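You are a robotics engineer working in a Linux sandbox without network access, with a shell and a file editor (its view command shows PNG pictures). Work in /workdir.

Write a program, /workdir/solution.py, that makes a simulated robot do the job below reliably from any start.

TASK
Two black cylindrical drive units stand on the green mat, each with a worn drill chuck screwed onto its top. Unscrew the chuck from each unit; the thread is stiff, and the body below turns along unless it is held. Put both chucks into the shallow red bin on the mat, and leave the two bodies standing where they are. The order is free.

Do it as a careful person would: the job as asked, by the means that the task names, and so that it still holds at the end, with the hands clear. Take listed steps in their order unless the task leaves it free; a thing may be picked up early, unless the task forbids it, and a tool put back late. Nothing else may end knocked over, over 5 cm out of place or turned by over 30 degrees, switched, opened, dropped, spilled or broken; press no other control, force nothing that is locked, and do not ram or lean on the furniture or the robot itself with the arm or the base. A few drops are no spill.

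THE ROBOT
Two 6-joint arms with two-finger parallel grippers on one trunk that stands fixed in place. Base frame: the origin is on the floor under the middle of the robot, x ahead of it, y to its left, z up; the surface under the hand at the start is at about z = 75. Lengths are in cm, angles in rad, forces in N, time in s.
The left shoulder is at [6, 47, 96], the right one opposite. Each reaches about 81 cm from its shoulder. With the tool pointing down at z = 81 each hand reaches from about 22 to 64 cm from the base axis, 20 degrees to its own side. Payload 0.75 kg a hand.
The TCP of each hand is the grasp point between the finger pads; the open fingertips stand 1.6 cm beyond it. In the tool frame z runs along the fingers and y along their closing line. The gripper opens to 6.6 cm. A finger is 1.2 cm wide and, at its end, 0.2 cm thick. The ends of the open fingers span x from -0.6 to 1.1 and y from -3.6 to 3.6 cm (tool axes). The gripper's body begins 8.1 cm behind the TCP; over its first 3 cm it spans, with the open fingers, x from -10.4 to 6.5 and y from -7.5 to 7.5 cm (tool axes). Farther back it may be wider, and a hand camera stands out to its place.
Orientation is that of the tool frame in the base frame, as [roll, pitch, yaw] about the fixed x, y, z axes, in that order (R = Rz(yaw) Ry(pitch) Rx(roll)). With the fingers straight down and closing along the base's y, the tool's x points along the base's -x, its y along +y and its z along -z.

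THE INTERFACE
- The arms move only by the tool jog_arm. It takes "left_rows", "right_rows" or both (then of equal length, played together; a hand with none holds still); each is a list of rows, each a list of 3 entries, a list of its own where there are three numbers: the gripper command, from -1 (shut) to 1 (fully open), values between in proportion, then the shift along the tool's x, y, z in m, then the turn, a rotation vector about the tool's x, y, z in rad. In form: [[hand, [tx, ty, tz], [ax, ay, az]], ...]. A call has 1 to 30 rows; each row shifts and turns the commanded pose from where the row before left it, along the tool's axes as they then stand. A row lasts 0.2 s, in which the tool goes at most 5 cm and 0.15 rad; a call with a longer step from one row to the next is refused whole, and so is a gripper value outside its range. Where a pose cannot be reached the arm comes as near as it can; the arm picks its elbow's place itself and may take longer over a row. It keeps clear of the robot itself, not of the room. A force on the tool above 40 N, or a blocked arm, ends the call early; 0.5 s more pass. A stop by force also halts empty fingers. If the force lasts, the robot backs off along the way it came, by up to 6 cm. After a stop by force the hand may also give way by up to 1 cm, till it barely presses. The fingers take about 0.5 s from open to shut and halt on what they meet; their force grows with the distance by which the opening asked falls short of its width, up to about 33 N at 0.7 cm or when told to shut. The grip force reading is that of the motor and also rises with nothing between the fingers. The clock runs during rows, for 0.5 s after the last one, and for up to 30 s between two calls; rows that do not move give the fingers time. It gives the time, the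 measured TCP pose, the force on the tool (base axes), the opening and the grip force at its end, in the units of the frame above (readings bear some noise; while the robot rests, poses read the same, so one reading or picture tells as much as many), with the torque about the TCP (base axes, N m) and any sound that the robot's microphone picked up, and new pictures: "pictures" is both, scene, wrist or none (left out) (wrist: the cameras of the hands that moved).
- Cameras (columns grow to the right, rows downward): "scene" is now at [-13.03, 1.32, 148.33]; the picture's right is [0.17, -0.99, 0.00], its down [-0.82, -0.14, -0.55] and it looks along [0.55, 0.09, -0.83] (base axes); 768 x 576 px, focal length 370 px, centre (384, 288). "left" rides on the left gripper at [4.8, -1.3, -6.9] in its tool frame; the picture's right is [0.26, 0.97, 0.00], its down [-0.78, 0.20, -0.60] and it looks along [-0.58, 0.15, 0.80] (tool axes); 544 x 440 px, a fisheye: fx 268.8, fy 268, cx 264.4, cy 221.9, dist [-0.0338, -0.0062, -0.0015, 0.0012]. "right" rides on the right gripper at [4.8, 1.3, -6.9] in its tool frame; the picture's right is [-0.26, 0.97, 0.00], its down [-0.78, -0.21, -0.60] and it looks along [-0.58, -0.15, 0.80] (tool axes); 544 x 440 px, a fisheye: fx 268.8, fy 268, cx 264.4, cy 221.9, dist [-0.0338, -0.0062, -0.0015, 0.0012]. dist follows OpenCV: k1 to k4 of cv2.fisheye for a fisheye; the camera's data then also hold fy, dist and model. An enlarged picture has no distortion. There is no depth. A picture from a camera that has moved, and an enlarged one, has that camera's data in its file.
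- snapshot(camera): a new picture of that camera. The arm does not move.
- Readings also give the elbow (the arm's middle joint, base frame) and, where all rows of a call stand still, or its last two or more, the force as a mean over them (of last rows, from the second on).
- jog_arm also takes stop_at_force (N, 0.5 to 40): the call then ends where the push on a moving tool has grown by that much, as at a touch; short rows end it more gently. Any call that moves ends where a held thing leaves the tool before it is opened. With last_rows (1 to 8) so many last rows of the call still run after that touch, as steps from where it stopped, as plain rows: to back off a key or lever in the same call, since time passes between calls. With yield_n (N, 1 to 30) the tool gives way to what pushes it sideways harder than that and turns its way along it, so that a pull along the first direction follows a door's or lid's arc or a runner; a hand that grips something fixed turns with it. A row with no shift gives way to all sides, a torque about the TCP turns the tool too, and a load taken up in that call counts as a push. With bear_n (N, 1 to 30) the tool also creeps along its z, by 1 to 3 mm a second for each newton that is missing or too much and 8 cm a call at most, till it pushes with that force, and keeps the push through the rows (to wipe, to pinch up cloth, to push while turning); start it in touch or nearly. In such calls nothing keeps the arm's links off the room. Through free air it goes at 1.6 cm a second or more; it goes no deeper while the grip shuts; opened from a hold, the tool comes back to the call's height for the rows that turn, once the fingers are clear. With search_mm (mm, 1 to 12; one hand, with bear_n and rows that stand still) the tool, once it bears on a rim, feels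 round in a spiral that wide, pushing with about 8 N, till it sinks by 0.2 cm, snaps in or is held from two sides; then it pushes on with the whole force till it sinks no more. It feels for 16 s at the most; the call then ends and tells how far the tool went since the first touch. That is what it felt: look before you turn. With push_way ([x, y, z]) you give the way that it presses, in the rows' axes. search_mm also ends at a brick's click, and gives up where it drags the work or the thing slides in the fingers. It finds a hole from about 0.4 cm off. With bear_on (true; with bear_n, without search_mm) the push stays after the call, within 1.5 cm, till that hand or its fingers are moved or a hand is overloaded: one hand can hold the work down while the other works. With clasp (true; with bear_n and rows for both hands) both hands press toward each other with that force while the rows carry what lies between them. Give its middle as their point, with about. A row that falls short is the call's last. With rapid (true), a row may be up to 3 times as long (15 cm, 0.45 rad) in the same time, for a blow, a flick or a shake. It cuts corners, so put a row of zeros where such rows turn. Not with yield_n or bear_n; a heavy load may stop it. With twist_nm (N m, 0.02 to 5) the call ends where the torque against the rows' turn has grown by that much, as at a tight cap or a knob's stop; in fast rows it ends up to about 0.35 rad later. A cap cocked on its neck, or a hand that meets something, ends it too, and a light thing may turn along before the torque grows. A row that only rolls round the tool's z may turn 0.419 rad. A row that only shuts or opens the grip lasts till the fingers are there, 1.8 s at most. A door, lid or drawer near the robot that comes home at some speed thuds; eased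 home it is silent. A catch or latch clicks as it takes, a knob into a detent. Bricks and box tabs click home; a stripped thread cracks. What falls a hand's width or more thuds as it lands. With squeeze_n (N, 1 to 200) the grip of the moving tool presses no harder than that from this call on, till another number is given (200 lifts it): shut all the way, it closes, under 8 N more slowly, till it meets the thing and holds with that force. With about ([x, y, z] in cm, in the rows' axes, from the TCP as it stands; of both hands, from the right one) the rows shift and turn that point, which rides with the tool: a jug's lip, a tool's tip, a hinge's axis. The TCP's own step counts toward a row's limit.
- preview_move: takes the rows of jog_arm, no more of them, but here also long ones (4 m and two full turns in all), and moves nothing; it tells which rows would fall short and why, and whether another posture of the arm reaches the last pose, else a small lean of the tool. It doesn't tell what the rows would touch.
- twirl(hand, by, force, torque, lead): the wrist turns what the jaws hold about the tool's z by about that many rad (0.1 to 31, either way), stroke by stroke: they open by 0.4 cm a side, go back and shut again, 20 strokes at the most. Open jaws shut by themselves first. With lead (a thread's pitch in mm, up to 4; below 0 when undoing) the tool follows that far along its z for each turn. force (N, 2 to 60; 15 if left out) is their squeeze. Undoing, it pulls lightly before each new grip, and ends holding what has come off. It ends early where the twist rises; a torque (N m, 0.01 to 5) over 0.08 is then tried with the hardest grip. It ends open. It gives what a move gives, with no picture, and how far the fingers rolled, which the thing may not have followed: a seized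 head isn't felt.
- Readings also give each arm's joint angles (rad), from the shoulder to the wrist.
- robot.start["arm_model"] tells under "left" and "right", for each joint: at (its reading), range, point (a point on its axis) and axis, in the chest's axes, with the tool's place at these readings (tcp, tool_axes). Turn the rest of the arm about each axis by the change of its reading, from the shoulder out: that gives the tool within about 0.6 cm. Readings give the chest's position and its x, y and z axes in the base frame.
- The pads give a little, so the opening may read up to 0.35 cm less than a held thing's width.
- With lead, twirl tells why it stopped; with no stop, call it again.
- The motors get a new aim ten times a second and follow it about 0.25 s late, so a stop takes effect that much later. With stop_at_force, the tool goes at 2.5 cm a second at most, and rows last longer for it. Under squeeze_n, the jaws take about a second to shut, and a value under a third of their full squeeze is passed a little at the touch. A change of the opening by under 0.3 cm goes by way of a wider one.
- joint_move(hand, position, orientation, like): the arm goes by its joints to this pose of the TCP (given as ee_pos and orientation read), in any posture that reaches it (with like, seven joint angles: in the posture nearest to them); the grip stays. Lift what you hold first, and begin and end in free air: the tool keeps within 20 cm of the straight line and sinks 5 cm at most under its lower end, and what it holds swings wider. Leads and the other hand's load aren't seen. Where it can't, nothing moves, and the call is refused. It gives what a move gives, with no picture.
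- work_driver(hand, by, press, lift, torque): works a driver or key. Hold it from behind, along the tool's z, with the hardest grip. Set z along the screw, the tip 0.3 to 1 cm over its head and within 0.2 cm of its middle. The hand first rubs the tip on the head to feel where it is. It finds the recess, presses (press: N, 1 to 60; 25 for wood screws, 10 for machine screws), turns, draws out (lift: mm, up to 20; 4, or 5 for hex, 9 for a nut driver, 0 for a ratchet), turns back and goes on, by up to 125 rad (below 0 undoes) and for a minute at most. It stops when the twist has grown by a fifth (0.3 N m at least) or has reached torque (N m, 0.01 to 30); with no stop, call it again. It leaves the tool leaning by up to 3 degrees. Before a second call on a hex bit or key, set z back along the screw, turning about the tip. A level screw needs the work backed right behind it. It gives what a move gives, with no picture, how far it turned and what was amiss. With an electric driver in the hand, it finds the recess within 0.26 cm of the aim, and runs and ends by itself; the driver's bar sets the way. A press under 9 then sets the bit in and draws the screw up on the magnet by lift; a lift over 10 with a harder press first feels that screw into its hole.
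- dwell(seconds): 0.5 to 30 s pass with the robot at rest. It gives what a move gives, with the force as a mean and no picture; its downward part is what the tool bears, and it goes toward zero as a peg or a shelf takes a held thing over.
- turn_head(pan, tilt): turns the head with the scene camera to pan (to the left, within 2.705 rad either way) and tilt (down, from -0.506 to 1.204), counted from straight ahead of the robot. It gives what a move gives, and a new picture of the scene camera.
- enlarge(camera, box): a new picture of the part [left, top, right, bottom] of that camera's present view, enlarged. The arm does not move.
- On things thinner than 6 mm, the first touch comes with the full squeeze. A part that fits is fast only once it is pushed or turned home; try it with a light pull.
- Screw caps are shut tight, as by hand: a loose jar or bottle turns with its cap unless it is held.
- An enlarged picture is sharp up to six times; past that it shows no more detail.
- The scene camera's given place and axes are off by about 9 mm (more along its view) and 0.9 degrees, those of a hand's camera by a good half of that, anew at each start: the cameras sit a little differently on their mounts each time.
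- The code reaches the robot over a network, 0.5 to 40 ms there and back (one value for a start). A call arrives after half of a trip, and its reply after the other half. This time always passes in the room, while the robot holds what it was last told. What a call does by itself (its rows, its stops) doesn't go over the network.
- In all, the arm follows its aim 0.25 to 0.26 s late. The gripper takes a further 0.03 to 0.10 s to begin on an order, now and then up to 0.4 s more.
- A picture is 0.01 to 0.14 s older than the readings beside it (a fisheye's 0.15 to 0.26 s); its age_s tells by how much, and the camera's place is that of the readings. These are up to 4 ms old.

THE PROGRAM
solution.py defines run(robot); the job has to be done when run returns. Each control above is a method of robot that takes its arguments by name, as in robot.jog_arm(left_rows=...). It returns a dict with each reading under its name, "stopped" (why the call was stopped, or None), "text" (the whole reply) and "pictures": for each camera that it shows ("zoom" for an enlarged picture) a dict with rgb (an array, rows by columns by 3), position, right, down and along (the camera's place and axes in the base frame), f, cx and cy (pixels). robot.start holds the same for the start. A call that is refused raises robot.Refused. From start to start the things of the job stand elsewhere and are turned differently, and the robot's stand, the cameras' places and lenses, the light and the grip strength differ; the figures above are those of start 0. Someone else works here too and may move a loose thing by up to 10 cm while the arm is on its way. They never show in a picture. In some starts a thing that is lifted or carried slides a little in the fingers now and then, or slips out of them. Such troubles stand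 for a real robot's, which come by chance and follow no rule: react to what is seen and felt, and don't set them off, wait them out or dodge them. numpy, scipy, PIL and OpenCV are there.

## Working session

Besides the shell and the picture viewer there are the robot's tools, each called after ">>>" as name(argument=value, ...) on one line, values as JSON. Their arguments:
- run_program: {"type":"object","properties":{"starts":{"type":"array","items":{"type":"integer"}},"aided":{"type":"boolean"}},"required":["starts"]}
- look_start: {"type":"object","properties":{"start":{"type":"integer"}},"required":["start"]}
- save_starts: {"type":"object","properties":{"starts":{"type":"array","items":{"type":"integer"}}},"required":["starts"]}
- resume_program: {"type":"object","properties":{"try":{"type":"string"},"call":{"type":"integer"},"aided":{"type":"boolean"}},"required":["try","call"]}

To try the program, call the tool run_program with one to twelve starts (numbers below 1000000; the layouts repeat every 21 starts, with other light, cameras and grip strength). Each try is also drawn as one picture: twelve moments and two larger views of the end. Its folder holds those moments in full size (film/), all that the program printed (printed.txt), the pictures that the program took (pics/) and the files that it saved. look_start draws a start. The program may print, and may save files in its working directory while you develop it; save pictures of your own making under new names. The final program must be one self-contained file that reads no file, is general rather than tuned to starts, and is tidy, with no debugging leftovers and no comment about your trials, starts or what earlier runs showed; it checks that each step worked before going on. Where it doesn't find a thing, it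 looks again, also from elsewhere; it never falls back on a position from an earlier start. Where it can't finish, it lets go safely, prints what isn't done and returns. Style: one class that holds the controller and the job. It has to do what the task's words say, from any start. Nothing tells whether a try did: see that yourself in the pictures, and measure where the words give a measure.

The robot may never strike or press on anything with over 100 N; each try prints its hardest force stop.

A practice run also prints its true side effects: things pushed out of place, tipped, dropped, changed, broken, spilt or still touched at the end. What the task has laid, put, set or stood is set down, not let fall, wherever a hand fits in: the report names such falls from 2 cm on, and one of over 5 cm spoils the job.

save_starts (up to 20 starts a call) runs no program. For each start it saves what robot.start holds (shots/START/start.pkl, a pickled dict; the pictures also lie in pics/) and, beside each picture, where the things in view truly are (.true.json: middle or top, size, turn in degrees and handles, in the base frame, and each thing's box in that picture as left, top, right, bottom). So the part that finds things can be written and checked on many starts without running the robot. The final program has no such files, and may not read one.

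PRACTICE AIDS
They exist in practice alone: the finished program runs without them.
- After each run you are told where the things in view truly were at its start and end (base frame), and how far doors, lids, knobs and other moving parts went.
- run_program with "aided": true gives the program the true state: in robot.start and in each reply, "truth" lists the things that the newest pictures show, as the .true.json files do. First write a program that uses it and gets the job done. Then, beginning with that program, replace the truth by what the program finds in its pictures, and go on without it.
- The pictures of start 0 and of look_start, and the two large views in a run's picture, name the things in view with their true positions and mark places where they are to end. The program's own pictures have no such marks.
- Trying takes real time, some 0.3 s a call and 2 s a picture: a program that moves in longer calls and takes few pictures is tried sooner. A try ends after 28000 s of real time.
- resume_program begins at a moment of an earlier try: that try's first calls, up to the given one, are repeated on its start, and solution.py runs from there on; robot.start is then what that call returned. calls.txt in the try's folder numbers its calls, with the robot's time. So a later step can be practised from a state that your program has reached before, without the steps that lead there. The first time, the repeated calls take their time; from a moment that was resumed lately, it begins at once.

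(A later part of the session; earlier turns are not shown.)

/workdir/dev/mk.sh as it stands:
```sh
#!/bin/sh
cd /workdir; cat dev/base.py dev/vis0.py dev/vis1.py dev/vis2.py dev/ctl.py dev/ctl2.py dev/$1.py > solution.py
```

```bash
cd /workdir; cat src/d_ctl.py src/z_dbg.py src/x2.py src/mk.sh
```

```text
class Trouble(Exception):
    """A step did not work."""


class Job:
    def __init__(self, robot):
        self.robot, self.state = robot, robot.start
        self.command = {hand: self.pose(hand) for hand in OTHER}
        self.opening = {hand: 1. for hand in OTHER}
        self.load = {hand: 0. for hand in OTHER}
        self.mount = {}

    # ------------------------------------------------------------ readings

    def call(self, name, **arguments):
        reply = getattr(self.robot, name)(**arguments)
        if 'left_ee_pos' in reply:
            self.state = reply
        return reply

    def pose(self, hand):
        return np.array(self.state[hand + '_ee_pos']), Rotation.from_euler('xyz', self.state[hand + '_orientation']).as_matrix()

    def joints(self, hand):
        return np.delete(self.state[hand + '_joint angles'], 2) * JOINT_SIGN[hand]

    def width(self, hand):
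        return self.state[hand + '_grip_width']

    # ------------------------------------------------------------ moving

    def play(self, hand, poses, **options):
        """Command these poses, one a row or slower.  Returns why it was stopped, if it was."""
        rows, at = [], self.command[hand]
        for pose in poses:
            for p, R in between(at, pose, 4.8, .145):
                rows.append([self.opening[hand], (at[1].T @ (p - at[0]) / 100).tolist(), turn_vector(at[1].T @ R).tolist()])
                at = p, R
        for first in range(0, len(rows), 30):
            reply = self.call('jog_arm', **{hand + '_rows': rows[first:first + 30]}, **options)
            if reply['stopped'] or 'now the measured' in reply['text']:
                self.command[hand] = self.pose(hand)
                return reply['stopped'] or 'blocked'
        self.command[hand] = at
        return None

    def glide(self, hand, path, load=None, **options):
        """Follow joint angles, each joint led by its friction, and end with the joints at ease."""
        q = self.joints(hand)
        load = self.load[hand] if load is None else load
        at_wrist = jacobian(hand, q, 1)
        lead = -at_wrist @ (self.state[hand + '_ft_force'] + load * UP) / STIFFNESS
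        ease = joint_path(hand, [self.command[hand]], q)[0] - q - lead
        ease += (jacobian(hand, q, 2) - at_wrist) @ UP * (load - self.load[hand]) / STIFFNESS
        self.load[hand] = load
        back, on = (np.array([FRICTION_BACK, FRICTION_ON]) + np.outer([-.03, .2], [0, 1, 0, 0, 0, 0]) * load) / STIFFNESS
        poses = []
        for goal in path:
            d, q = 10 * (goal - q), goal
            lead = np.where(d > 0, np.maximum(lead, np.minimum(on, lead + d)), np.minimum(lead, np.maximum(back, lead + d)))
            poses.append(forward(hand, q + ease + lead))
        return self.play(hand, poses + poses[-1:] * 2 + [forward(hand, q + ease)], **options)

    def follow(self, hand, *stations, step=2., **options):
        """Go through these poses in straight lines."""
        stations = [self.pose(hand), *stations]
        poses = [pose for a, b in zip(stations, stations[1:]) for pose in between(a, b, step)]
        path = joint_path(hand, poses, self.joints(hand))
        if path is None or (path < JOINT_MIN).any() or (path > JOINT_MAX).any():
            raise Trouble('a pose is out of reach')
        return self.glide(hand, path, **options)

    def goto(self, hand, *stations, within=.25, **options):
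        """Like follow, and then correct till the hand is at the last pose."""
        for _ in range(4):
            stopped = self.follow(hand, *stations, **options)
            (p, R), (P, Q) = self.pose(hand), stations[-1]
            miss = max(norm(P - p), 12 * norm(turn_vector(R.T @ Q)))
            if miss < within:
                return
            if stopped:
                ahead = np.argmin([norm(station[0] - p) for station in stations])
                stations = stations[ahead:]
            else:
                stations = stations[-1:]
        if miss > within + 1:
            raise Trouble(f'the {hand} hand does not get to its pose')

    def travel(self, hand, q):
        """Change posture in free air."""
        p, R = forward(hand, q)
        reply = self.call('joint_move', hand=hand, position=p.tolist(), orientation=Rotation.from_matrix(R).as_euler('xyz').tolist(),
                          like=np.insert(q * JOINT_SIGN[hand], 2, 0).tolist())
        self.command[hand] = self.pose(hand) if reply['stopped'] else (p, R)

    def grip(self, hand, opening):
        self.opening[hand] = opening
        self.play(hand, [self.command[hand]])

    # ------------------------------------------------------------ hand cameras

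    def calibrate(self, hand, picture):
        p, R = self.pose(hand)
        *self.mount[hand], score = fit_mount(picture, R.T @ (picture['position'] - p), camera_axes(picture) @ R, self.width(hand))
        return score

    def hand_picture(self, hand):
        picture = dict(self.call('snapshot', camera=hand)['pictures'][hand])
        (p, R), (place, axes) = self.pose(hand), self.mount[hand]
        picture['position'] = p + R @ place
        picture['right'], picture['down'], picture['along'] = axes @ R.T
        picture['hidden'] = finger_mask(picture, place, axes, self.width(hand))
        return picture

    def look(self, hand, shape, foot, axis, spread, tilt):
        return fit_solid(self.hand_picture(hand), shape, foot, axis, spread, tilt)



# ======== development only
import pickle, time, builtins, traceback
_log = None
def say(*a):
    builtins.print(*a); note(*a)
def note(*a):
    global _log
    if _log is None: _log = open('log.txt', 'w')
    builtins.print(*a, file=_log, flush=True)
np.set_printoptions(precision=2, suppress=True, linewidth=200)
def crop(pic, shape, foot, axis, size=300):
    F, out, up = facing(foot, axis, np.asarray(pic['position'])); P, T, pol, _ = solid_outline(shape, out, up)
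    u = project(pic, P @ F + foot)
    c = (u.min(0) + u.max(0)) / 2; r = (u.max(0) - u.min(0)).max() * .7; k = size / 2 / r
    M = np.array([[k, 0, size / 2 - k * c[0]], [0, k, size / 2 - k * c[1]]])
    im = cv2.warpAffine((255 * (pic['rgb'][:, :, ::-1] / 255.) ** .7).astype(np.uint8), M, (size, size), flags=cv2.INTER_CUBIC)
    for v, q in zip(u @ M[:, :2].T + M[:, 2], pol): cv2.circle(im, tuple(int(round(t)) for t in v), 1, [(0, 255, 255), (0, 0, 255), (255, 100, 0)][int(q)], -1)
    return im
_fit_solid = fit_solid
def fit_solid(picture, shape, foot, axis, spread, tilt, **k):
    f, a, s = _fit_solid(picture, shape, foot, axis, spread, tilt, **k); d = Dbg.me
    if d is None: return f, a, s
    n = len(d.log) - 1; name = 'U' if shape is UNIT else 'B' if shape is BODY else 'C'
    im = crop(picture, shape, f, a); cv2.putText(im, '%d %s %.2f' % (n, name, s), (3, 14), 0, .5, (0, 255, 0), 1); cv2.imwrite('fit%03d%s.jpg' % (n, name), im)
    d.fits.append((n, {k: v for k, v in picture.items() if k not in ('rgb', 'hidden')}, dict(d.mount), name, foot, axis, spread, tilt, f, a, s))
    mid = (shape[0][0] + shape[-1][0]) / 2
    note('   fit', n, name, 'foot', f, 'moved', f + mid * a - foot - mid * axis, 'tilt', np.degrees(a[:2]).round(1), 'score %.2f' % s)
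    return f, a, s
class Dbg(Job):
    me = None; verbose = True
    def __init__(self, robot):
        Dbg.me = self; self.log = []; self.fits = []; self.truth = []; self.take('start', None, robot.start); super().__init__(robot)
    def take(self, name, args, r):
        if r.get('truth'): self.truth = r['truth']
        pics = {}
        for c, p in (r.get('pictures') or {}).items():
            fn = 'p%03d_%s.png' % (len(self.log), c); cv2.imwrite(fn, p['rgb'][:, :, ::-1], [cv2.IMWRITE_PNG_COMPRESSION, 1]); pics[c] = {k: v for k, v in p.items() if k != 'rgb'}; pics[c]['file'] = fn
            if c == 'scene': self.scene_pic = p
        self.log.append((name, args, {**r, 'pictures': pics}))
        std = ('left_', 'right_', 'chest', 'head', 'clock', 'left joints', 'right joints', 'pictures', 'stops so far', 'taken')
        ex = [l for l in r['text'].split('\n') if not l.startswith(std)]
        if ex and name not in ('start', 'enlarge'): note('   >>', len(self.log) - 1, name, ' | '.join(ex)[:400])
    def call(self, name, **k):
        r = super().call(name, **k); self.take(name, k, r); return r
    def save(self): pickle.dump(self.log, open('log.pkl', 'wb')); pickle.dump(self.fits, open('fits.pkl', 'wb'))
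    def glide(self, hand, path, *a, **k):
        r = super().glide(hand, path, *a, **k); p, R = self.pose(hand); P, Q = forward(hand, path[-1]); q = self.joints(hand)
        if self.verbose: note('  glide', len(self.log) - 1, hand[0], 't%.0f' % self.state['clock'], 'p', p.round(1), 'miss', p - P, 'qmiss', ((q - path[-1]) * 1000).round().astype(int), 'tau', (-jacobian(hand, q, 1) @ self.state[hand + '_ft_force'])[:3].round(1), 'q', q[1:].round(2), 'w', self.width(hand))
        return r
    def tr(self, snap=True, near=None):
        if snap: self.call('snapshot', camera='scene')
        note('   truth', len(self.log) - 1, *['%s %s %d/%d' % (t['name'][0], t['centre'], t['yaw'], t['tilt']) for t in self.truth if t['name'] != 'parts tray' and t['centre'][2] < 112 and t['centre'][0] < 90 and (near is None or norm(np.array(t['centre'][:2]) - near[:2]) < 7.5)])
    def zoom(self, P, half):
        pic = self.scene_pic; u = project(pic, np.array(P, float)); r = half * pic['f'] / norm(np.array(P) - pic['position'])
        return self.call('enlarge', camera='scene', box=[int(max(0, u[0] - r * 4 / 3)), int(max(0, u[1] - r)), int(min(768, u[0] + r * 4 / 3)), int(min(576, u[1] + r))])
    def true_scene(self):
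        self.call('snapshot', camera='scene'); T = self.truth
        b = [t for t in T if t['name'] == 'parts bin' and t['centre'][2] < 80 and t['centre'][0] < 70][0]
        return dict(at=np.r_[b['centre'][:2], MAT], yaw=np.radians(b['yaw'])), [dict(shape=UNIT, foot=np.r_[t['centre'][:2], MAT], axis=UP) for t in T if t['name'] == 'drive unit']
def run(robot):
    x = Dbg(robot)
    try: experiment(x)
    except Exception: note(traceback.format_exc()); say(traceback.format_exc()[-500:])
    finally: x.save()
def park(x,h):
    x.travel(h,np.array([.1*(1 if h=='right' else -1),-.35,1.7,0,1.5,0]))
def grasp_pose(f,a,az,pitch,h,back=0,up=0):
    R=leaning(a)@pointing(az,pitch); return f+(h+up)*a-back*R[:,2]-.3*R[:,0],R
def approach(x,hand,f,az,pitch,h,extra=()):
    a=UP; st=[grasp_pose(f,a,az,pitch,h,12,4),grasp_pose(f,a,az,pitch,h,5),grasp_pose(f,a,az,pitch,h)]+[grasp_pose(f,a,z,pitch,h) for z in extra]
    best=None
    for q in postures(hand,*st[0]):
        path=joint_path(hand,[z for u,v in zip(st,st[1:]) for z in between(u,v,3)],q); s=strain(path); note('strain',s,q)
        s=max(s,0)*10+np.abs(path[:,3]).max()
        if best is None or s<best[0]: best=s,q
    x.travel(hand,best[1]); x.call('dwell',seconds=.5)
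    f,a,s=x.look(hand,UNIT,f,a,2.5,.06)
    for back,up,sp in ((9,1.5,.9),(4.5,.3,.6)):
        x.goto(hand,grasp_pose(f,a,az,pitch,h,back,up),within=.5); f,a,s=x.look(hand,UNIT,f,a,sp,.025)
        if s<.15: raise Trouble('lost')
    x.goto(hand,grasp_pose(f,a,az,pitch,h),step=1)
    return x.look(hand,UNIT,f,a,.4,.02)[:2]
def experiment(x):
    for h in OTHER: note('cal',x.calibrate(h,x.robot.start['pictures'][h]))
    for h in OTHER: park(x,h)
    x.call('turn_head',pan=0.,tilt=.8)
    tray,things=x.true_scene(); t=min(things,key=lambda t:norm(t['foot'][:2]-[50,0])); rad=np.radians
    H,T='right','left'
    approach(x,H,t['foot'],rad(80),rad(23),4.); x.grip(H,-1); x.tr(near=t['foot'])
    a0,a1,pt,ht=rad(-92),rad(-47),rad(15),10.8
    f,a=approach(x,T,t['foot'],a0,pt,ht,[a1]); x.zoom(t['foot']+7*UP,15)
    for k in range(40):
        x.opening[T]=-1; x.play(T,[x.command[T]]); w=x.width(T)
        arc=[grasp_pose(f,a,z,pt,ht) for z in np.linspace(a0,a1,10)]
        p0=x.pose(H)[0]
        x.follow(T,*arc[1:]); note('  holder moved',x.pose(H)[0]-p0,'w',w,x.width(T),x.width(H))
        if k<2: x.tr(near=t['foot']); x.zoom(t['foot']+7*UP,15)
        p,R=x.pose(T); p0=x.pose(H)[0]
        x.follow(T,(p+1.5*a,R),load=1.5,step=.5); rise=x.pose(T)[0][2]-p[2]; note('  PULL',k,'rise %.2f holder %.2f'%(rise,x.pose(H)[0][2]-p0[2]))
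        x.call('snapshot',camera=H); x.tr(False,near=t['foot'])
        c=[u['centre'][2] for u in x.truth if u['name']!='parts bin' and norm(np.array(u['centre'][:2])-t['foot'][:2])<5]
        if len(c)==2 and max(c)-min(c)>7.7:
            say('off after',k+1); x.zoom(t['foot']+7*UP,10); x.call('snapshot',camera=T)
            x.follow(T,(p+4*a,R),step=.5); x.tr(); x.zoom(t['foot']+7*UP,10); x.call('snapshot',camera=T); x.call('snapshot',camera=H)
            x.follow(T,(p+8*a-8*R[:,2],R)); x.tr(); x.zoom(t['foot']+7*UP,10); x.call('snapshot',camera=T); x.call('snapshot',camera=H)
            return
        x.follow(T,(p,R),load=0,step=.5); x.grip(T,1)
        x.follow(T,*arc[::-1][1:]); f,a,s=x.look(T,UNIT,f,a,.4,.02); x.tr(False,near=t['foot'])
        x.goto(T,grasp_pose(f,a,a0,pt,ht),within=.4)
    say('not off')
#!/bin/sh
cd /workdir/src
if [ "$1" = final ]; then cat [a-h]_*.py y_run.py > ../solution.py; else cat [a-h]_*.py z_dbg.py $1.py > ../solution.py; fi
python3 -m py_compile ../solution.py
```

```bash
cd /workdir; grep -n "def strain" -A16 dev/src_old/c_plan.py; cat dev/lib.py dev/t_plan.py dev/par.sh dev/t_surv.py dev/m.py dev/lay.py; cat runs/019_start5/log.txt | head -90 | cut -c1-230
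```

```text
33:def strain(path):
34-    """Above zero where a joint path nears a limit, a straight elbow or a straight wrist."""
35-    if path is None:
36-        return np.inf
37-    return max((JOINT_MIN + .1 - path).max(), (path - JOINT_MAX + .03).max(), .85 - path[:, 2].min(),
38-               .28 - np.abs(path[:, 4]).min(), np.abs(np.diff(path, axis=0)).max(initial=0) - 1.)
39-
40-
import glob,pickle,time,sys
exec(''.join(open(f).read() for f in sorted(glob.glob('/workdir/src/[a-h]_*.py'))))
np.set_printoptions(precision=2,suppress=True,linewidth=200)
def load_fits(run):
    log=pickle.load(open(run+'/log.pkl','rb')); out=[]
    for n,pic,mount,name,foot,axis,spread,tilt,f,a,s in pickle.load(open(run+'/fits.pkl','rb')):
        cam=list(log[n][2]['pictures'])[0]; pic=dict(pic); pic['rgb']=cv2.imread(f'{run}/p{n:03d}_{cam}.png')[:,:,::-1].copy()
        if cam in mount: pic['hidden']=finger_mask(pic,*mount[cam],next(l[2][cam+'_grip_width'] for l in log[n::-1] if cam+'_grip_width' in l[2]))
        out.append(dict(n=n,pic=pic,name=name,foot=foot,axis=axis,spread=spread,tilt=tilt,f=f,a=a,s=s,cam=cam,run=run))
    return out
exec(open('/workdir/dev/lib.py').read()); sys.path.insert(0,'/workdir/dev')
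from lay import layout
def simulate(U,at,yaw,ymax=60,verbose=True):
    scene=dict(bin=dict(at=at,yaw=yaw),shoulder=SHOULDER,mat=lambda f:np.minimum(ymax-f[...,1],f[...,0]-30))
    parts=[dict(foot=u.copy(),home=u.copy(),shape=UNIT) for u in U]; out=[]; t0=time.time()
    for _ in range(8):
        todo=[p for p in parts if p['shape'] is UNIT] or [p for p in parts if norm(p['foot']-p['home'])>NEAR]
        if not todo: return True,out,time.time()-t0
        (c,moves),p=min(((errand(scene,p,parts[1-i]),p) for i,p in enumerate(parts) if any(p is k for k in todo)),key=lambda z:z[0][0])
        if np.isinf(c): out.append('STUCK'); break
        for m,tg in moves:
            o=[k for k in parts if k is not m]; pl=slides(scene,m,o,tg[None])[0]
            if np.isinf(pl[0]): out.append('LOST'); return False,out,time.time()-t0
            out.append('%d>(%.0f,%.0f)%s%d/%d c%.0f'%(m is parts[1],tg[0],tg[1],pl[1][0],np.degrees(pl[2][0]).round(),np.degrees(pl[3]).round(),pl[0])); m['foot']=tg
        if p['shape'] is UNIT:
            pl=setups(scene,p['foot'][None],[k for k in parts if k is not p])[0]
            out.append('[W%d %s%d %d:%d c%.0f]'%(p is parts[1],pl[1][0],*np.degrees([pl[2],*pl[3]]).round(),pl[0])); p['shape']=BODY
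    return False,out,time.time()-t0
if __name__=='__main__':
  for s in (map(int,sys.argv[1:]) if sys.argv[1:] else range(21)):
    U,B=layout(s); ok,out,t=simulate(U,np.r_[B['centre'][:2],MAT],np.radians(B['yaw']),17 if s==5 else 55)
    print(s,ok,'%.0fs'%t,*out,flush=True)
#!/bin/sh
# par.sh script "args a" "args b"
export OMP_NUM_THREADS=1 OPENBLAS_NUM_THREADS=1
timeout 560 python3 $1 $2 > /tmp/a.txt 2>&1 &
timeout 560 python3 $1 $3 > /tmp/b.txt 2>&1
wait; cat /tmp/a.txt /tmp/b.txt
exec(open('/workdir/dev/lib.py').read())
ims=[]
for s in sys.argv[1:]:
    run=f'/workdir/runs/018_start{s}'; log=pickle.load(open(run+'/log.pkl','rb')); r=log[4][2]; pic=dict(r['pictures']['scene']); pic['rgb']=cv2.imread(run+'/p004_scene.png')[:,:,::-1].copy()
    # imitate an enlargement of the work area
    u=project(pic,MAP[[0,-1]][:,[0,-1]].reshape(-1,3)); x0,y0=u.min(0); k=768/(u[:,0].max()-x0); y0-=45
    pic['rgb']=cv2.warpAffine(pic['rgb'],np.array([[k,0,-k*x0],[0,k,-k*y0]]),(768,400),flags=cv2.INTER_CUBIC); pic['f']*=k; pic['cx']=k*(pic['cx']-x0); pic['cy']=k*(pic['cy']-y0)
    T=r['truth']; b=[t for t in T if t['name']=='parts bin' and t['centre'][2]<80 and t['centre'][0]<70][0]; U=np.array([t['centre'][:2]+[75] for t in T if t['name']=='drive unit'])
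    t0=time.time(); tray=find_bin(pic); out=[s,'k%.1f'%k,'bin',tray['at'][:2]-b['centre'][:2],int((np.degrees(tray['yaw'])-b['yaw']+90)%180-90),len(bin_contents(pic,tray))]
    pic['hidden']=silhouette(pic,bin_corners(tray)); known=silhouette(pic,bin_corners(tray,2)); parts=[]
    for i in range(3):
        f,a,sc=max((fit_solid(pic,UNIT,np.array([56.,y,MAT]),UP,(10,10,.01),.001,tries=8000) for y in (-26,0,26)),key=lambda z:z[2])
        out+=['|',(f-U[norm(U-f).argmin()])[:2],'%.2f'%sc]; part=dict(foot=f,shape=UNIT); pic['hidden']=pic['hidden']|silhouette(pic,part_points(part,-.3))
        if i<2: known|=silhouette(pic,part_points(part,2)); parts.append(part)
    lines,small=mat_marks(pic,known); m=open_mat(lines,np.mean([p['foot'] for p in parts],0))(MAP)
    print(*out,'small',small,'%.1fs'%(time.time()-t0),flush=True)
    im=sample(pic['rgb'],project(pic,MAP))[:,:,::-1].copy(); im[lines]=(0,255,255); im[(m>3.2)&(m<3.7)]=(255,0,0); cv2.imwrite(f'/workdir/pics/s{int(s):02d}.png',im[::-1,::-1])
import sys,cv2,numpy as np,glob
# montage: out cols height gamma files...
cols,H,g=int(sys.argv[1]),int(sys.argv[2]),float(sys.argv[3])
ims=[]
for f in sys.argv[4:]:
    im=cv2.imread(f); im=(255*(im/255.)**g).astype(np.uint8); W=H*4//3
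    k=min(H/im.shape[0],W/im.shape[1]); im=cv2.resize(im,None,fx=k,fy=k,interpolation=cv2.INTER_AREA)
    c=np.zeros((H,W,3),np.uint8); c[:im.shape[0],:im.shape[1]]=im[:H,:W]
    cv2.putText(c,'/'.join(f.split('/')[1:])[-28:],(4,14),0,.45,(0,255,255),1); ims.append(c)
while len(ims)%cols: ims.append(0*ims[0])
cv2.imwrite('pics/g.png',np.vstack([np.hstack(ims[i:i+cols]) for i in range(0,len(ims),cols)]))
import json,glob,numpy as np
def layout(s):
    T={}
    for f in glob.glob(f'/workdir/shots/{s}/pics/*.true.json'):
        d=json.load(open(f))
        for t in (d if isinstance(d,list) else d.get('things',d)): T[(t['name'],tuple(t['centre']))]=t
    U=[np.array(k[1][:2]+(75.,)) for k in T if k[0]=='drive unit']
    B=[t for k,t in T.items() if k[0]=='parts bin' and k[1][2]<80 and k[1][0]<60][0]
    return U,B
cal 0.6947026944577056
cal 0.6673577331413832
strain -0.15333406833649502 [ 0.45  0.63  1.71  1.7   0.85 -2.26]
strain -0.15333406833649502 [ 0.45  0.63  1.71 -1.45 -0.85  0.88]
   fit 7 U foot [51.67  1.38 75.79] moved [0.92 0.1  0.78] tilt [ 0.4 -2.2] score 0.46
  glide 8 r t13 p [49.9 -6.6 84.4] miss [-0.4   0.44 -0.39] qmiss [ 9 12 -4  6 -8 -7] tau [-0.4 -0.3 -0.1] q [ 0.79  1.57 -1.37 -0.87  0.84] w 6.59
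  glide 9 r t14 p [50.2 -7.4 84.2] miss [-0.12 -0.34 -0.6 ] qmiss [-3  5 10 -2  4  0] tau [ 0.4 -0.9 -1.8] q [ 0.78  1.59 -1.38 -0.86  0.85] w 6.59
  glide 10 r t16 p [50.2 -6.9 84.6] miss [-0.13  0.09 -0.13] qmiss [ 0  5  0 -1 -5  2] tau [-0.2 -0.8  1.3] q [ 0.78  1.58 -1.37 -0.86  0.85] w 6.59
   fit 11 U foot [51.45  1.25 75.69] moved [-0.17 -0.05 -0.1 ] tilt [ 0.8 -1.6] score 0.39
  glide 12 r t18 p [50.9 -2.8 82. ] miss [0.03 0.09 0.04] qmiss [ 3 -3  0  1  8  7] tau [-0.5 -0.4  0.5] q [ 0.9   1.42 -1.35 -0.79  0.9 ] w 6.59
   fit 13 U foot [51.39  1.18 75.78] moved [ 0.   -0.07  0.09] tilt [ 1.3 -1.6] score 0.26
  glide 14 r t21 p [51.   1.5 79.7] miss [-0.55  0.3  -0.32] qmiss [ 7  4  2 -4 -4  0] tau [-0.3 -0.7  1.3] q [ 1.03  1.23 -1.39 -0.74  0.99] w 6.59
  glide 15 r t22 p [51.8  1.2 80.2] miss [0.27 0.04 0.09] qmiss [  0   4  -5  17   3 -14] tau [ 0.3 -0.8  1.1] q [ 1.03  1.23 -1.36 -0.74  0.97] w 6.59
  glide 16 r t24 p [51.5  1.2 80. ] miss [-0.05  0.02 -0.09] qmiss [ -2   4  -5 -13  -6   9] tau [ 0.4  0.9 -0.9] q [ 1.03  1.23 -1.4  -0.75  1.  ] w 6.59
   fit 17 U foot [51.23  0.99 75.8 ] moved [-0.08 -0.09  0.02] tilt [ 2.  -0.8] score 0.26
   truth 19 d [50.9, 1.0, 78.6] 43/0 k [50.9, 1.0, 85.5] 43/0
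strain 0.18699697113571023 [-0.32  0.69  1.49 -1.51  1.19  2.12]
strain -0.2062399861777944 [-0.32  0.69  1.49  1.63 -1.19 -1.02]
   fit 22 U foot [50.85  0.14 73.67] moved [-0.44 -0.82 -1.35] tilt [-3.8  0.3] score 0.36
  glide 23 l t34 p [50.1  8.6 88.4] miss [-0.11 -0.27 -0.11] qmiss [-4  5 -9  3 -1 -4] tau [ 0.3 -0.1 -0.1] q [ 0.79  1.48  1.53 -1.12 -0.85] w 6.59
   fit 24 U foot [50.66 -0.15 73.89] moved [-0.25 -0.18  0.22] tilt [-4.2  1.1] score 0.43
  glide 25 l t36 p [49.6  4.2 86.7] miss [-0.24 -0.21  0.32] qmiss [-5 -9  8 -3  3  3] tau [0.6 0.7 0.7] q [ 0.87  1.39  1.46 -1.05 -0.82] w 6.59
   fit 26 U foot [50.84 -0.31 74.29] moved [ 0.17 -0.05  0.4 ] tilt [-4.3  2. ] score 0.40
  glide 27 l t39 p [49.7 -0.3 85.6] miss [-0.27 -0.33  0.23] qmiss [-6  0 -4  2 -3  0] tau [1.2 0.8 0.7] q [ 0.98  1.23  1.43 -1.01 -0.87] w 6.59
  glide 28 l t40 p [49.6 -0.3 85.3] miss [-0.41 -0.26 -0.06] qmiss [-8  0  5 -3 -1  2] tau [ 0.4 -0.9  0.3] q [ 0.98  1.24  1.43 -1.   -0.87] w 6.59
  glide 29 l t42 p [49.8 -0.4 85.6] miss [-0.16 -0.38  0.23] qmiss [-6  0 -6  2  2 -2] tau [-0.1  0.6  1.1] q [ 0.98  1.23  1.43 -1.   -0.87] w 6.59
  glide 30 l t43 p [50.  -0.  85.6] miss [ 0.04 -0.04  0.24] qmiss [-1  0 -2 -3 -3  2] tau [-0.2  0.2 -1.8] q [ 0.98  1.24  1.43 -1.01 -0.87] w 6.59
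   fit 31 U foot [51.08 -0.11 74.42] moved [0.21 0.04 0.13] tilt [-4.5  0.7] score 0.38
  glide 34 l t48 p [50.1 -0.1 86.3] miss [-0.14 -0.06  0.8 ] qmiss [ -3 -15   8  -8  -8  21] tau [-0.   1.7  0.2] q [ 0.79  1.65 -0.02 -0.69  0.08] w 3.75
  holder moved [-0.08  0.13  0.1 ] w 3.75 3.75 4.21
   truth 35 d [50.9, 1.1, 78.7] 43/2 k [50.8, 1.4, 85.6] 88/2
  glide 37 l t50 p [50.   0.2 86.3] miss [-0.    0.23 -1.44] qmiss [  2  22  -2  -3   8 -11] tau [ 0.5 -4.   1.2] q [ 0.78  1.66 -0.03 -0.65  0.07] w 3.75
  PULL 0 rise 0.06 holder 0.05
   truth 38 d [50.8, 1.3, 78.8] 43/3 k [50.7, 1.6, 85.7] 88/3
  glide 39 l t52 p [50.  -0.2 86.2] miss [-0.1  -0.1  -0.03] qmiss [ 1  2  0 14 -2 -1] tau [-0.6 -0.1 -1.2] q [ 0.79  1.65 -0.01 -0.69  0.08] w 3.75
  glide 41 l t56 p [50.1  0.  85.2] miss [-0.1   0.05 -0.26] qmiss [ 0  2  2  4 -1  3] tau [-0.1 -0.7  1.2] q [ 0.97  1.23  1.46 -0.99 -0.9 ] w 6.6
   fit 42 U foot [51.    0.19 74.34] moved [-0.15  0.26 -0.08] tilt [-5.   0.4] score 0.41
   truth 42 d [50.9, 1.1, 78.6] 43/1 k [50.8, 1.2, 85.6] 87/1
  glide 43 l t58 p [50.3  0.3 85. ] miss [ 0.29  0.07 -0.35] qmiss [ 3 12 -7 -8  0  4] tau [-0.4 -0.7  0.6] q [ 0.97  1.24  1.45 -0.98 -0.88] w 6.6
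  glide 44 l t59 p [49.9  0.3 84.8] miss [-0.12  0.1  -0.57] qmiss [ 1  9 -2 13  0 -8] tau [ 0.6 -0.6 -0.3] q [ 0.97  1.25  1.47 -0.98 -0.89] w 6.6
  glide 45 l t61 p [49.8  0.1 85.6] miss [-0.19 -0.12  0.17] qmiss [ -3  -2   7 -12  -4   6] tau [ 0.1 -1.5  0.9] q [ 0.96  1.25  1.44 -0.99 -0.87] w 6.6
  glide 47 l t65 p [50.1 -0.2 86.2] miss [ 0.02 -0.41  0.77] qmiss [-5 -6 -8  0 -1  6] tau [1.4 0.5 0.3] q [ 0.8   1.65 -0.02 -0.69  0.08] w 3.8
  holder moved [0.02 0.03 0.04] w 3.8 3.8 4.2
   truth 48 d [50.9, 1.1, 78.7] 43/2 k [50.8, 1.3, 85.6] 132/2
  glide 50 l t67 p [50.   0.1 86.2] miss [ 0.03  0.25 -1.44] qmiss [  0  21  -2 -14   7   3] tau [-1.1 -4.  -0.9] q [ 0.78  1.66 -0.04 -0.66  0.09] w 3.8
  PULL 1 rise 0.05 holder 0.05
   truth 51 d [50.8, 1.3, 78.7] 43/3 k [50.7, 1.5, 85.7] 132/3
  glide 52 l t68 p [50.2 -0.2 86.2] miss [ 0.13 -0.01  0.04] qmiss [  5   1  -3  22   1 -24] tau [-0.2 -0.2  0.1] q [ 0.8   1.64 -0.   -0.69  0.06] w 3.8
  glide 54 l t72 p [49.9  0.5 85.1] miss [-0.11  0.27 -0.25] qmiss [ 4  0  3 16 -7 -3] tau [-0.1 -0.4  1.3] q [ 0.96  1.25  1.47 -0.99 -0.88] w 6.6
   fit 55 U foot [51.26 -0.26 74.59] moved [ 0.17 -0.24  0.23] tilt [-5.7  2. ] score 0.39
   truth 55 d [51.0, 0.9, 78.7] 43/1 k [50.9, 1.1, 85.6] 132/1
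  glide 56 l t74 p [50.1 -0.1 85.7] miss [-0.06 -0.12  0.08] qmiss [-4 -1  3 -9  2  5] tau [0.2 0.  0.3] q [ 0.97  1.24  1.42 -1.   -0.84] w 6.6
  glide 58 l t79 p [50.2 -0.2 86.3] miss [-0.06 -0.25  0.66] qmiss [-4 -9 -1 -7 -2 23] tau [-0.3  1.8  0.9] q [ 0.8   1.65 -0.02 -0.72  0.08] w 3.79
  holder moved [-0.04  0.13  0.08] w 3.8 3.79 4.2
  glide 59 l t80 p [50.   0.2 86.3] miss [-0.05  0.32 -1.43] qmiss [  5  19   4   9   4 -21] tau [ 0.2 -4.4 -1.3] q [ 0.78  1.66 -0.01 -0.7   0.06] w 3.79
  PULL 2 rise 0.06 holder 0.06
   truth 60 d [50.8, 1.3, 78.8] 43/4 k [50.6, 1.7, 85.7] 177/4
  glide 61 l t82 p [50.2 -0.3 86.3] miss [ 0.   -0.16  0.  ] qmiss [-2  6 -4 -5 -9  3] tau [0.1 0.1 0.3] q [ 0.81  1.64 -0.02 -0.74  0.08] w 3.78
  glide 63 l t86 p [50.3  0.4 85.5] miss [ 0.18  0.37 -0.16] qmiss [ 7 -3  5 10  1 -9] tau [ 0.   1.1 -1.2] q [ 0.97  1.25  1.44 -1.   -0.86] w 6.58
   fit 64 U foot [51.02 -0.14 74.47] moved [-0.17  0.06 -0.11] tilt [-5.2  1.5] score 0.40
   truth 64 d [51.0, 0.9, 78.7] 43/2 k [50.8, 1.1, 85.6] 177/2
  glide 65 l t88 p [49.9 -0.2 85.5] miss [-0.15 -0.28  0.01] qmiss [-6  3 -3 -7  2 -3] tau [-0.2  0.  -0.9] q [ 0.97  1.24  1.43 -0.99 -0.86] w 6.58
  glide 67 l t92 p [50.1 -0.1 86.2] miss [ 0.01 -0.24  0.72] qmiss [-2 -8 -2  1 -5 11] tau [0.5 0.4 2. ] q [ 0.8   1.65 -0.01 -0.71  0.07] w 3.75
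  holder moved [-0.08  0.12  0.09] w 3.75 3.75 4.17
  glide 68 l t94 p [49.9  0.2 86.2] miss [-0.05  0.27 -1.47] qmiss [ 1 21  2 -8  6 -2] tau [ 0.3 -3.5  0.6] q [ 0.78  1.66 -0.02 -0.68  0.07] w 3.75
  PULL 3 rise 0.02 holder 0.06
   truth 69 d [50.6, 1.4, 78.8] 44/4 k [50.4, 1.8, 85.8] -138/4
  glide 70 l t96 p [50.  -0.1 86.2] miss [-0.06 -0.   -0.03] qmiss [  2   0   3  10  -3 -10] tau [-1.3 -1.3 -1.5] q [ 0.8   1.65 -0.   -0.72  0.06] w 3.75
  glide 72 l t99 p [50.2  0.4 85.2] miss [ 0.24  0.3  -0.31] qmiss [ 6  8 -4  6 -5  2] tau [-0.6 -0.3  1.2] q [ 0.97  1.24  1.44 -1.   -0.86] w 6.56
   fit 73 U foot [50.92 -0.01 74.49] moved [-0.15  0.19  0.01] tilt [-5.6  2. ] score 0.36
   truth 73 d [50.9, 1.0, 78.7] 43/2 k [50.7, 1.3, 85.6] -139/2
  glide 74 l t102 p [49.9  0.3 85.4] miss [ 0.08  0.03 -0.15] qmiss [  1   3   5 -13   0   8] tau [-0.2 -1.   0.9] q [ 0.96  1.27  1.41 -1.   -0.83] w 6.56
  glide 76 l t106 p [50.1 -0.1 86. ] miss [ 0.18 -0.4   0.46] qmiss [ -1   2 -16   3   2   6] tau [ 0.1 -0.9 -0.2] q [ 0.81  1.65 -0.01 -0.73  0.06] w 3.88
  holder moved [ 0.12 -0.05  0.04] w 3.92 3.88 4.21
  glide 77 l t108 p [49.9  0.3 86.1] miss [-0.03  0.3  -1.41] qmiss [ 1 19  1 -9  6 -6] tau [-0.1 -3.2  0.4] q [ 0.79  1.67 -0.02 -0.7   0.06] w 3.88
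  PULL 4 rise 0.08 holder 0.07
   truth 78 d [50.9, 1.2, 78.8] 43/4 k [50.7, 1.7, 85.8] -94/4
  glide 79 l t109 p [50. -0. 86.] miss [-0.04  0.06  0.07] qmiss [ 2 -4  4 14  4 -9] tau [ 0.1 -0.7 -1.2] q [ 0.81  1.65  0.   -0.73  0.05] w 3.87
  glide 81 l t113 p [49.9  0.1 86.3] miss [ 0.08 -0.18  0.76] qmiss [-1 -7 -6 -6 -7  8] tau [-0.8  0.8  1.2] q [ 0.95  1.26  1.41 -1.01 -0.83] w 6.55
   fit 82 U foot [51.46 -0.33 74.71] moved [ 0.45 -0.2   0.21] tilt [-6.2  3. ] score 0.42
   truth 82 d [51.1, 0.9, 78.7] 43/2 k [50.9, 1.1, 85.7] -95/2
  glide 83 l t115 p [50.7  0.3 86.2] miss [0.47 0.15 0.48] qmiss [ 5 -3 -8 -3  0 -3] tau [-0.5  0.7 -0.1] q [ 0.97  1.23  1.41 -1.01 -0.83] w 6.55
  glide 84 l t116 p [50.2  0.4 85.5] miss [-0.03  0.22 -0.2 ] qmiss [ 3 -1  6  8  0 -1] tau [ 0.4  0.2 -1.8] q [ 0.97  1.25  1.42 -1.01 -0.83] w 6.55
  glide 86 l t121 p [50.2 -0.2 86.2] miss [-0.13 -0.35  0.46] qmiss [-5 -4 -5  4  0 11] tau [ 1.1 -0.3 -0.3] q [ 0.82  1.64 -0.   -0.75  0.06] w 3.92
  holder moved [0.05 0.01 0.05] w 3.99 3.92 4.18
  glide 87 l t122 p [49.9  0.3 86.3] miss [-0.08  0.35 -1.37] qmiss [  0  18   7  -9   1 -11] tau [-0.4 -2.3  0.1] q [ 0.79  1.67 -0.01 -0.72  0.04] w 3.92
  PULL 5 rise 0.12 holder 0.09
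   truth 88 d [51.1, 1.0, 78.8] 43/4 k [50.9, 1.5, 85.8] -50/4
  glide 89 l t124 p [50.1 -0.2 86.2] miss [-0.04 -0.05  0.05] qmiss [-2  1  0 -2 -2  5] tau [ 0.3  0.1 -1.5] q [ 0.82  1.64  0.   -0.75  0.06] w 3.93
  glide 91 l t128 p [50.2  0.4 85.3] miss [-0.09  0.19 -0.41] qmiss [ 3  6  1 11 -7 -5] tau [-0.3  0.3 -0.5] q [ 0.98  1.24  1.42 -1.02 -0.83] w 6.59
```

```bash
cd /workdir; ls shots | head -50; ls runs/019_start5 | head -30; ls runs/018_start3; cat src/x1.py
```

```text
0
1
10
11
12
13
14
15
16
17
18
19
2
20
3
4
5
6
7
8
9
calls.txt
film
film.png
fit007U.jpg
fit011U.jpg
fit013U.jpg
fit017U.jpg
fit022U.jpg
fit024U.jpg
fit026U.jpg
fit031U.jpg
fit042U.jpg
fit055U.jpg
fit064U.jpg
fit073U.jpg
fit082U.jpg
fit092U.jpg
fit101U.jpg
fit113U.jpg
fit125U.jpg
fit134U.jpg
fits.pkl
log.pkl
log.txt
p000_left.png
p000_right.png
p000_scene.png
p003_scene.png
p004_scene.png
p007_right.png
calls.txt
film
film.png
fit007U.jpg
fit009U.jpg
fit011U.jpg
fit013U.jpg
fits.pkl
log.pkl
p000_left.png
p000_right.png
p000_scene.png
p003_scene.png
p004_scene.png
p007_left.png
p009_left.png
p011_left.png
p013_left.png
p015_scene.png
p016_zoom.png
p018_scene.png
p021_scene.png
p024_scene.png
p027_scene.png
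p030_scene.png
p037_scene.png
p040_scene.png
pics
printed.txt
solution.py
def park(x,h):
    x.travel(h,np.array([.1*(1 if h=='right' else -1),-.35,1.7,0,1.5,0]))
def experiment(x):
    for h in OTHER: print('cal',x.calibrate(h,x.robot.start['pictures'][h]))
    for h in OTHER: park(x,h)
    x.call('turn_head',pan=0.,tilt=.8)
    tray,things=x.true_scene(); best=None; ph=np.radians(45)
    for i,t in enumerate(things):
        for h in OTHER:
            d=t['foot']-SHOULDER[h]; r=norm(d[:2])
            for al in np.radians(np.arange(-60,61,5)):
                R=pointing(heading_of(d)+al,ph); p=t['foot']+4*UP; out=unit(d*[1,1,0])*max(0,r-58)
                st=[(p-12*R[:,2]+4*UP,R),(p-5*R[:,2],R),(p,R),(p-out,R),(p-out+9*UP,R)]
                for q in postures(h,*st[0]):
                    path=joint_path(h,[z for a,b in zip(st,st[1:]) for z in between(a,b,3)],q)
                    if strain(path)>0: continue
                    c=min(gaps(arm_points(h,k),tray,things[:i]+things[i+1:]).min() for k in path)
                    c=min(c,gaps(t['foot']-out+2*UP,tray,things[:i]+things[i+1:])-3)
                    s=min(c,2)-.1*max(r,58)-.3*abs(al)-.1*abs(q[3])
                    if best is None or s>best[0]: best=s,c,h,t,al,q,heading_of(d)+al,out
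    s,c,h,t,al,q,az,out=best; print('plan',h,t['foot'],'alpha',np.degrees(al),'clear',c,'drag',norm(out))
    f,a=t['foot'],UP
    def goal(back,up=0):
        R=leaning(a)@pointing(az,ph); return f+(3.9+up)*a-back*R[:,2]-.3*R[:,0],R
    x.travel(h,q); x.call('dwell',seconds=.5)
    f,a,s=x.look(h,UNIT,f,a,2.5,.06); x.tr(False)
    for back,up,sp in ((9,1.5,.9),(4.5,0,.6)):
        x.goto(h,goal(back,up),within=.5); f,a,s=x.look(h,UNIT,f,a,sp,.025); x.tr(False)
        if s<.15: print('LOST'); x.tr(); return
    x.goto(h,goal(0),step=1); f,a,s=x.look(h,UNIT,f,a,.4,.02); print('off',x.pose(h)[1].T@(goal(0)[0]-x.pose(h)[0]))
    x.grip(h,-1); x.tr(); p,R=x.pose(h); x.zoom(t['foot']+7*UP,13)
    if norm(out)>.1: x.goto(h,(p-out,R),load=2.5,step=1,within=.6); x.tr()
    p0=p; p=p-out
    x.goto(h,(p+8*UP,R),load=4.8,step=1,within=.6); x.tr()
    q=x.joints(h); sg=1 if h=='left' else -1
    for k in range(4):
        x.glide(h,np.linspace(q,q+[.06*sg,0,0,0,0,0],4)[1:].tolist()+np.linspace(q+[.06*sg,0,0,0,0,0],q,4)[1:].tolist() and np.vstack([np.linspace(q,q+[.1*sg,0,0,0,0,0],5)[1:],np.linspace(q+[.1*sg,0,0,0,0,0],q,5)[1:]])); x.call('dwell',seconds=4); x.tr()
        if x.width(h)<3: print('DROPPED'); x.zoom(t['foot']+7*UP,20); return
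    x.goto(h,(p+1.5*UP,R),(p0+1.5*UP,R),step=1,within=.6)
    for k in range(5):
        z=x.pose(h)[0][2]; x.follow(h,(np.r_[p0[:2],z-1.2],R),step=.6)
        if z-x.pose(h)[0][2]<.7: break
    x.glide(h,[x.joints(h)],load=0); x.tr(); x.grip(h,1); x.goto(h,(p0-10*R[:,2]+2*UP,R),within=1); x.tr()
```

```bash
cd /workdir; python3 dev/m.py 3 400 0.8 runs/018_start{5,6,7,9,10,12}/p004_scene.png
```

```text
(no output)
```

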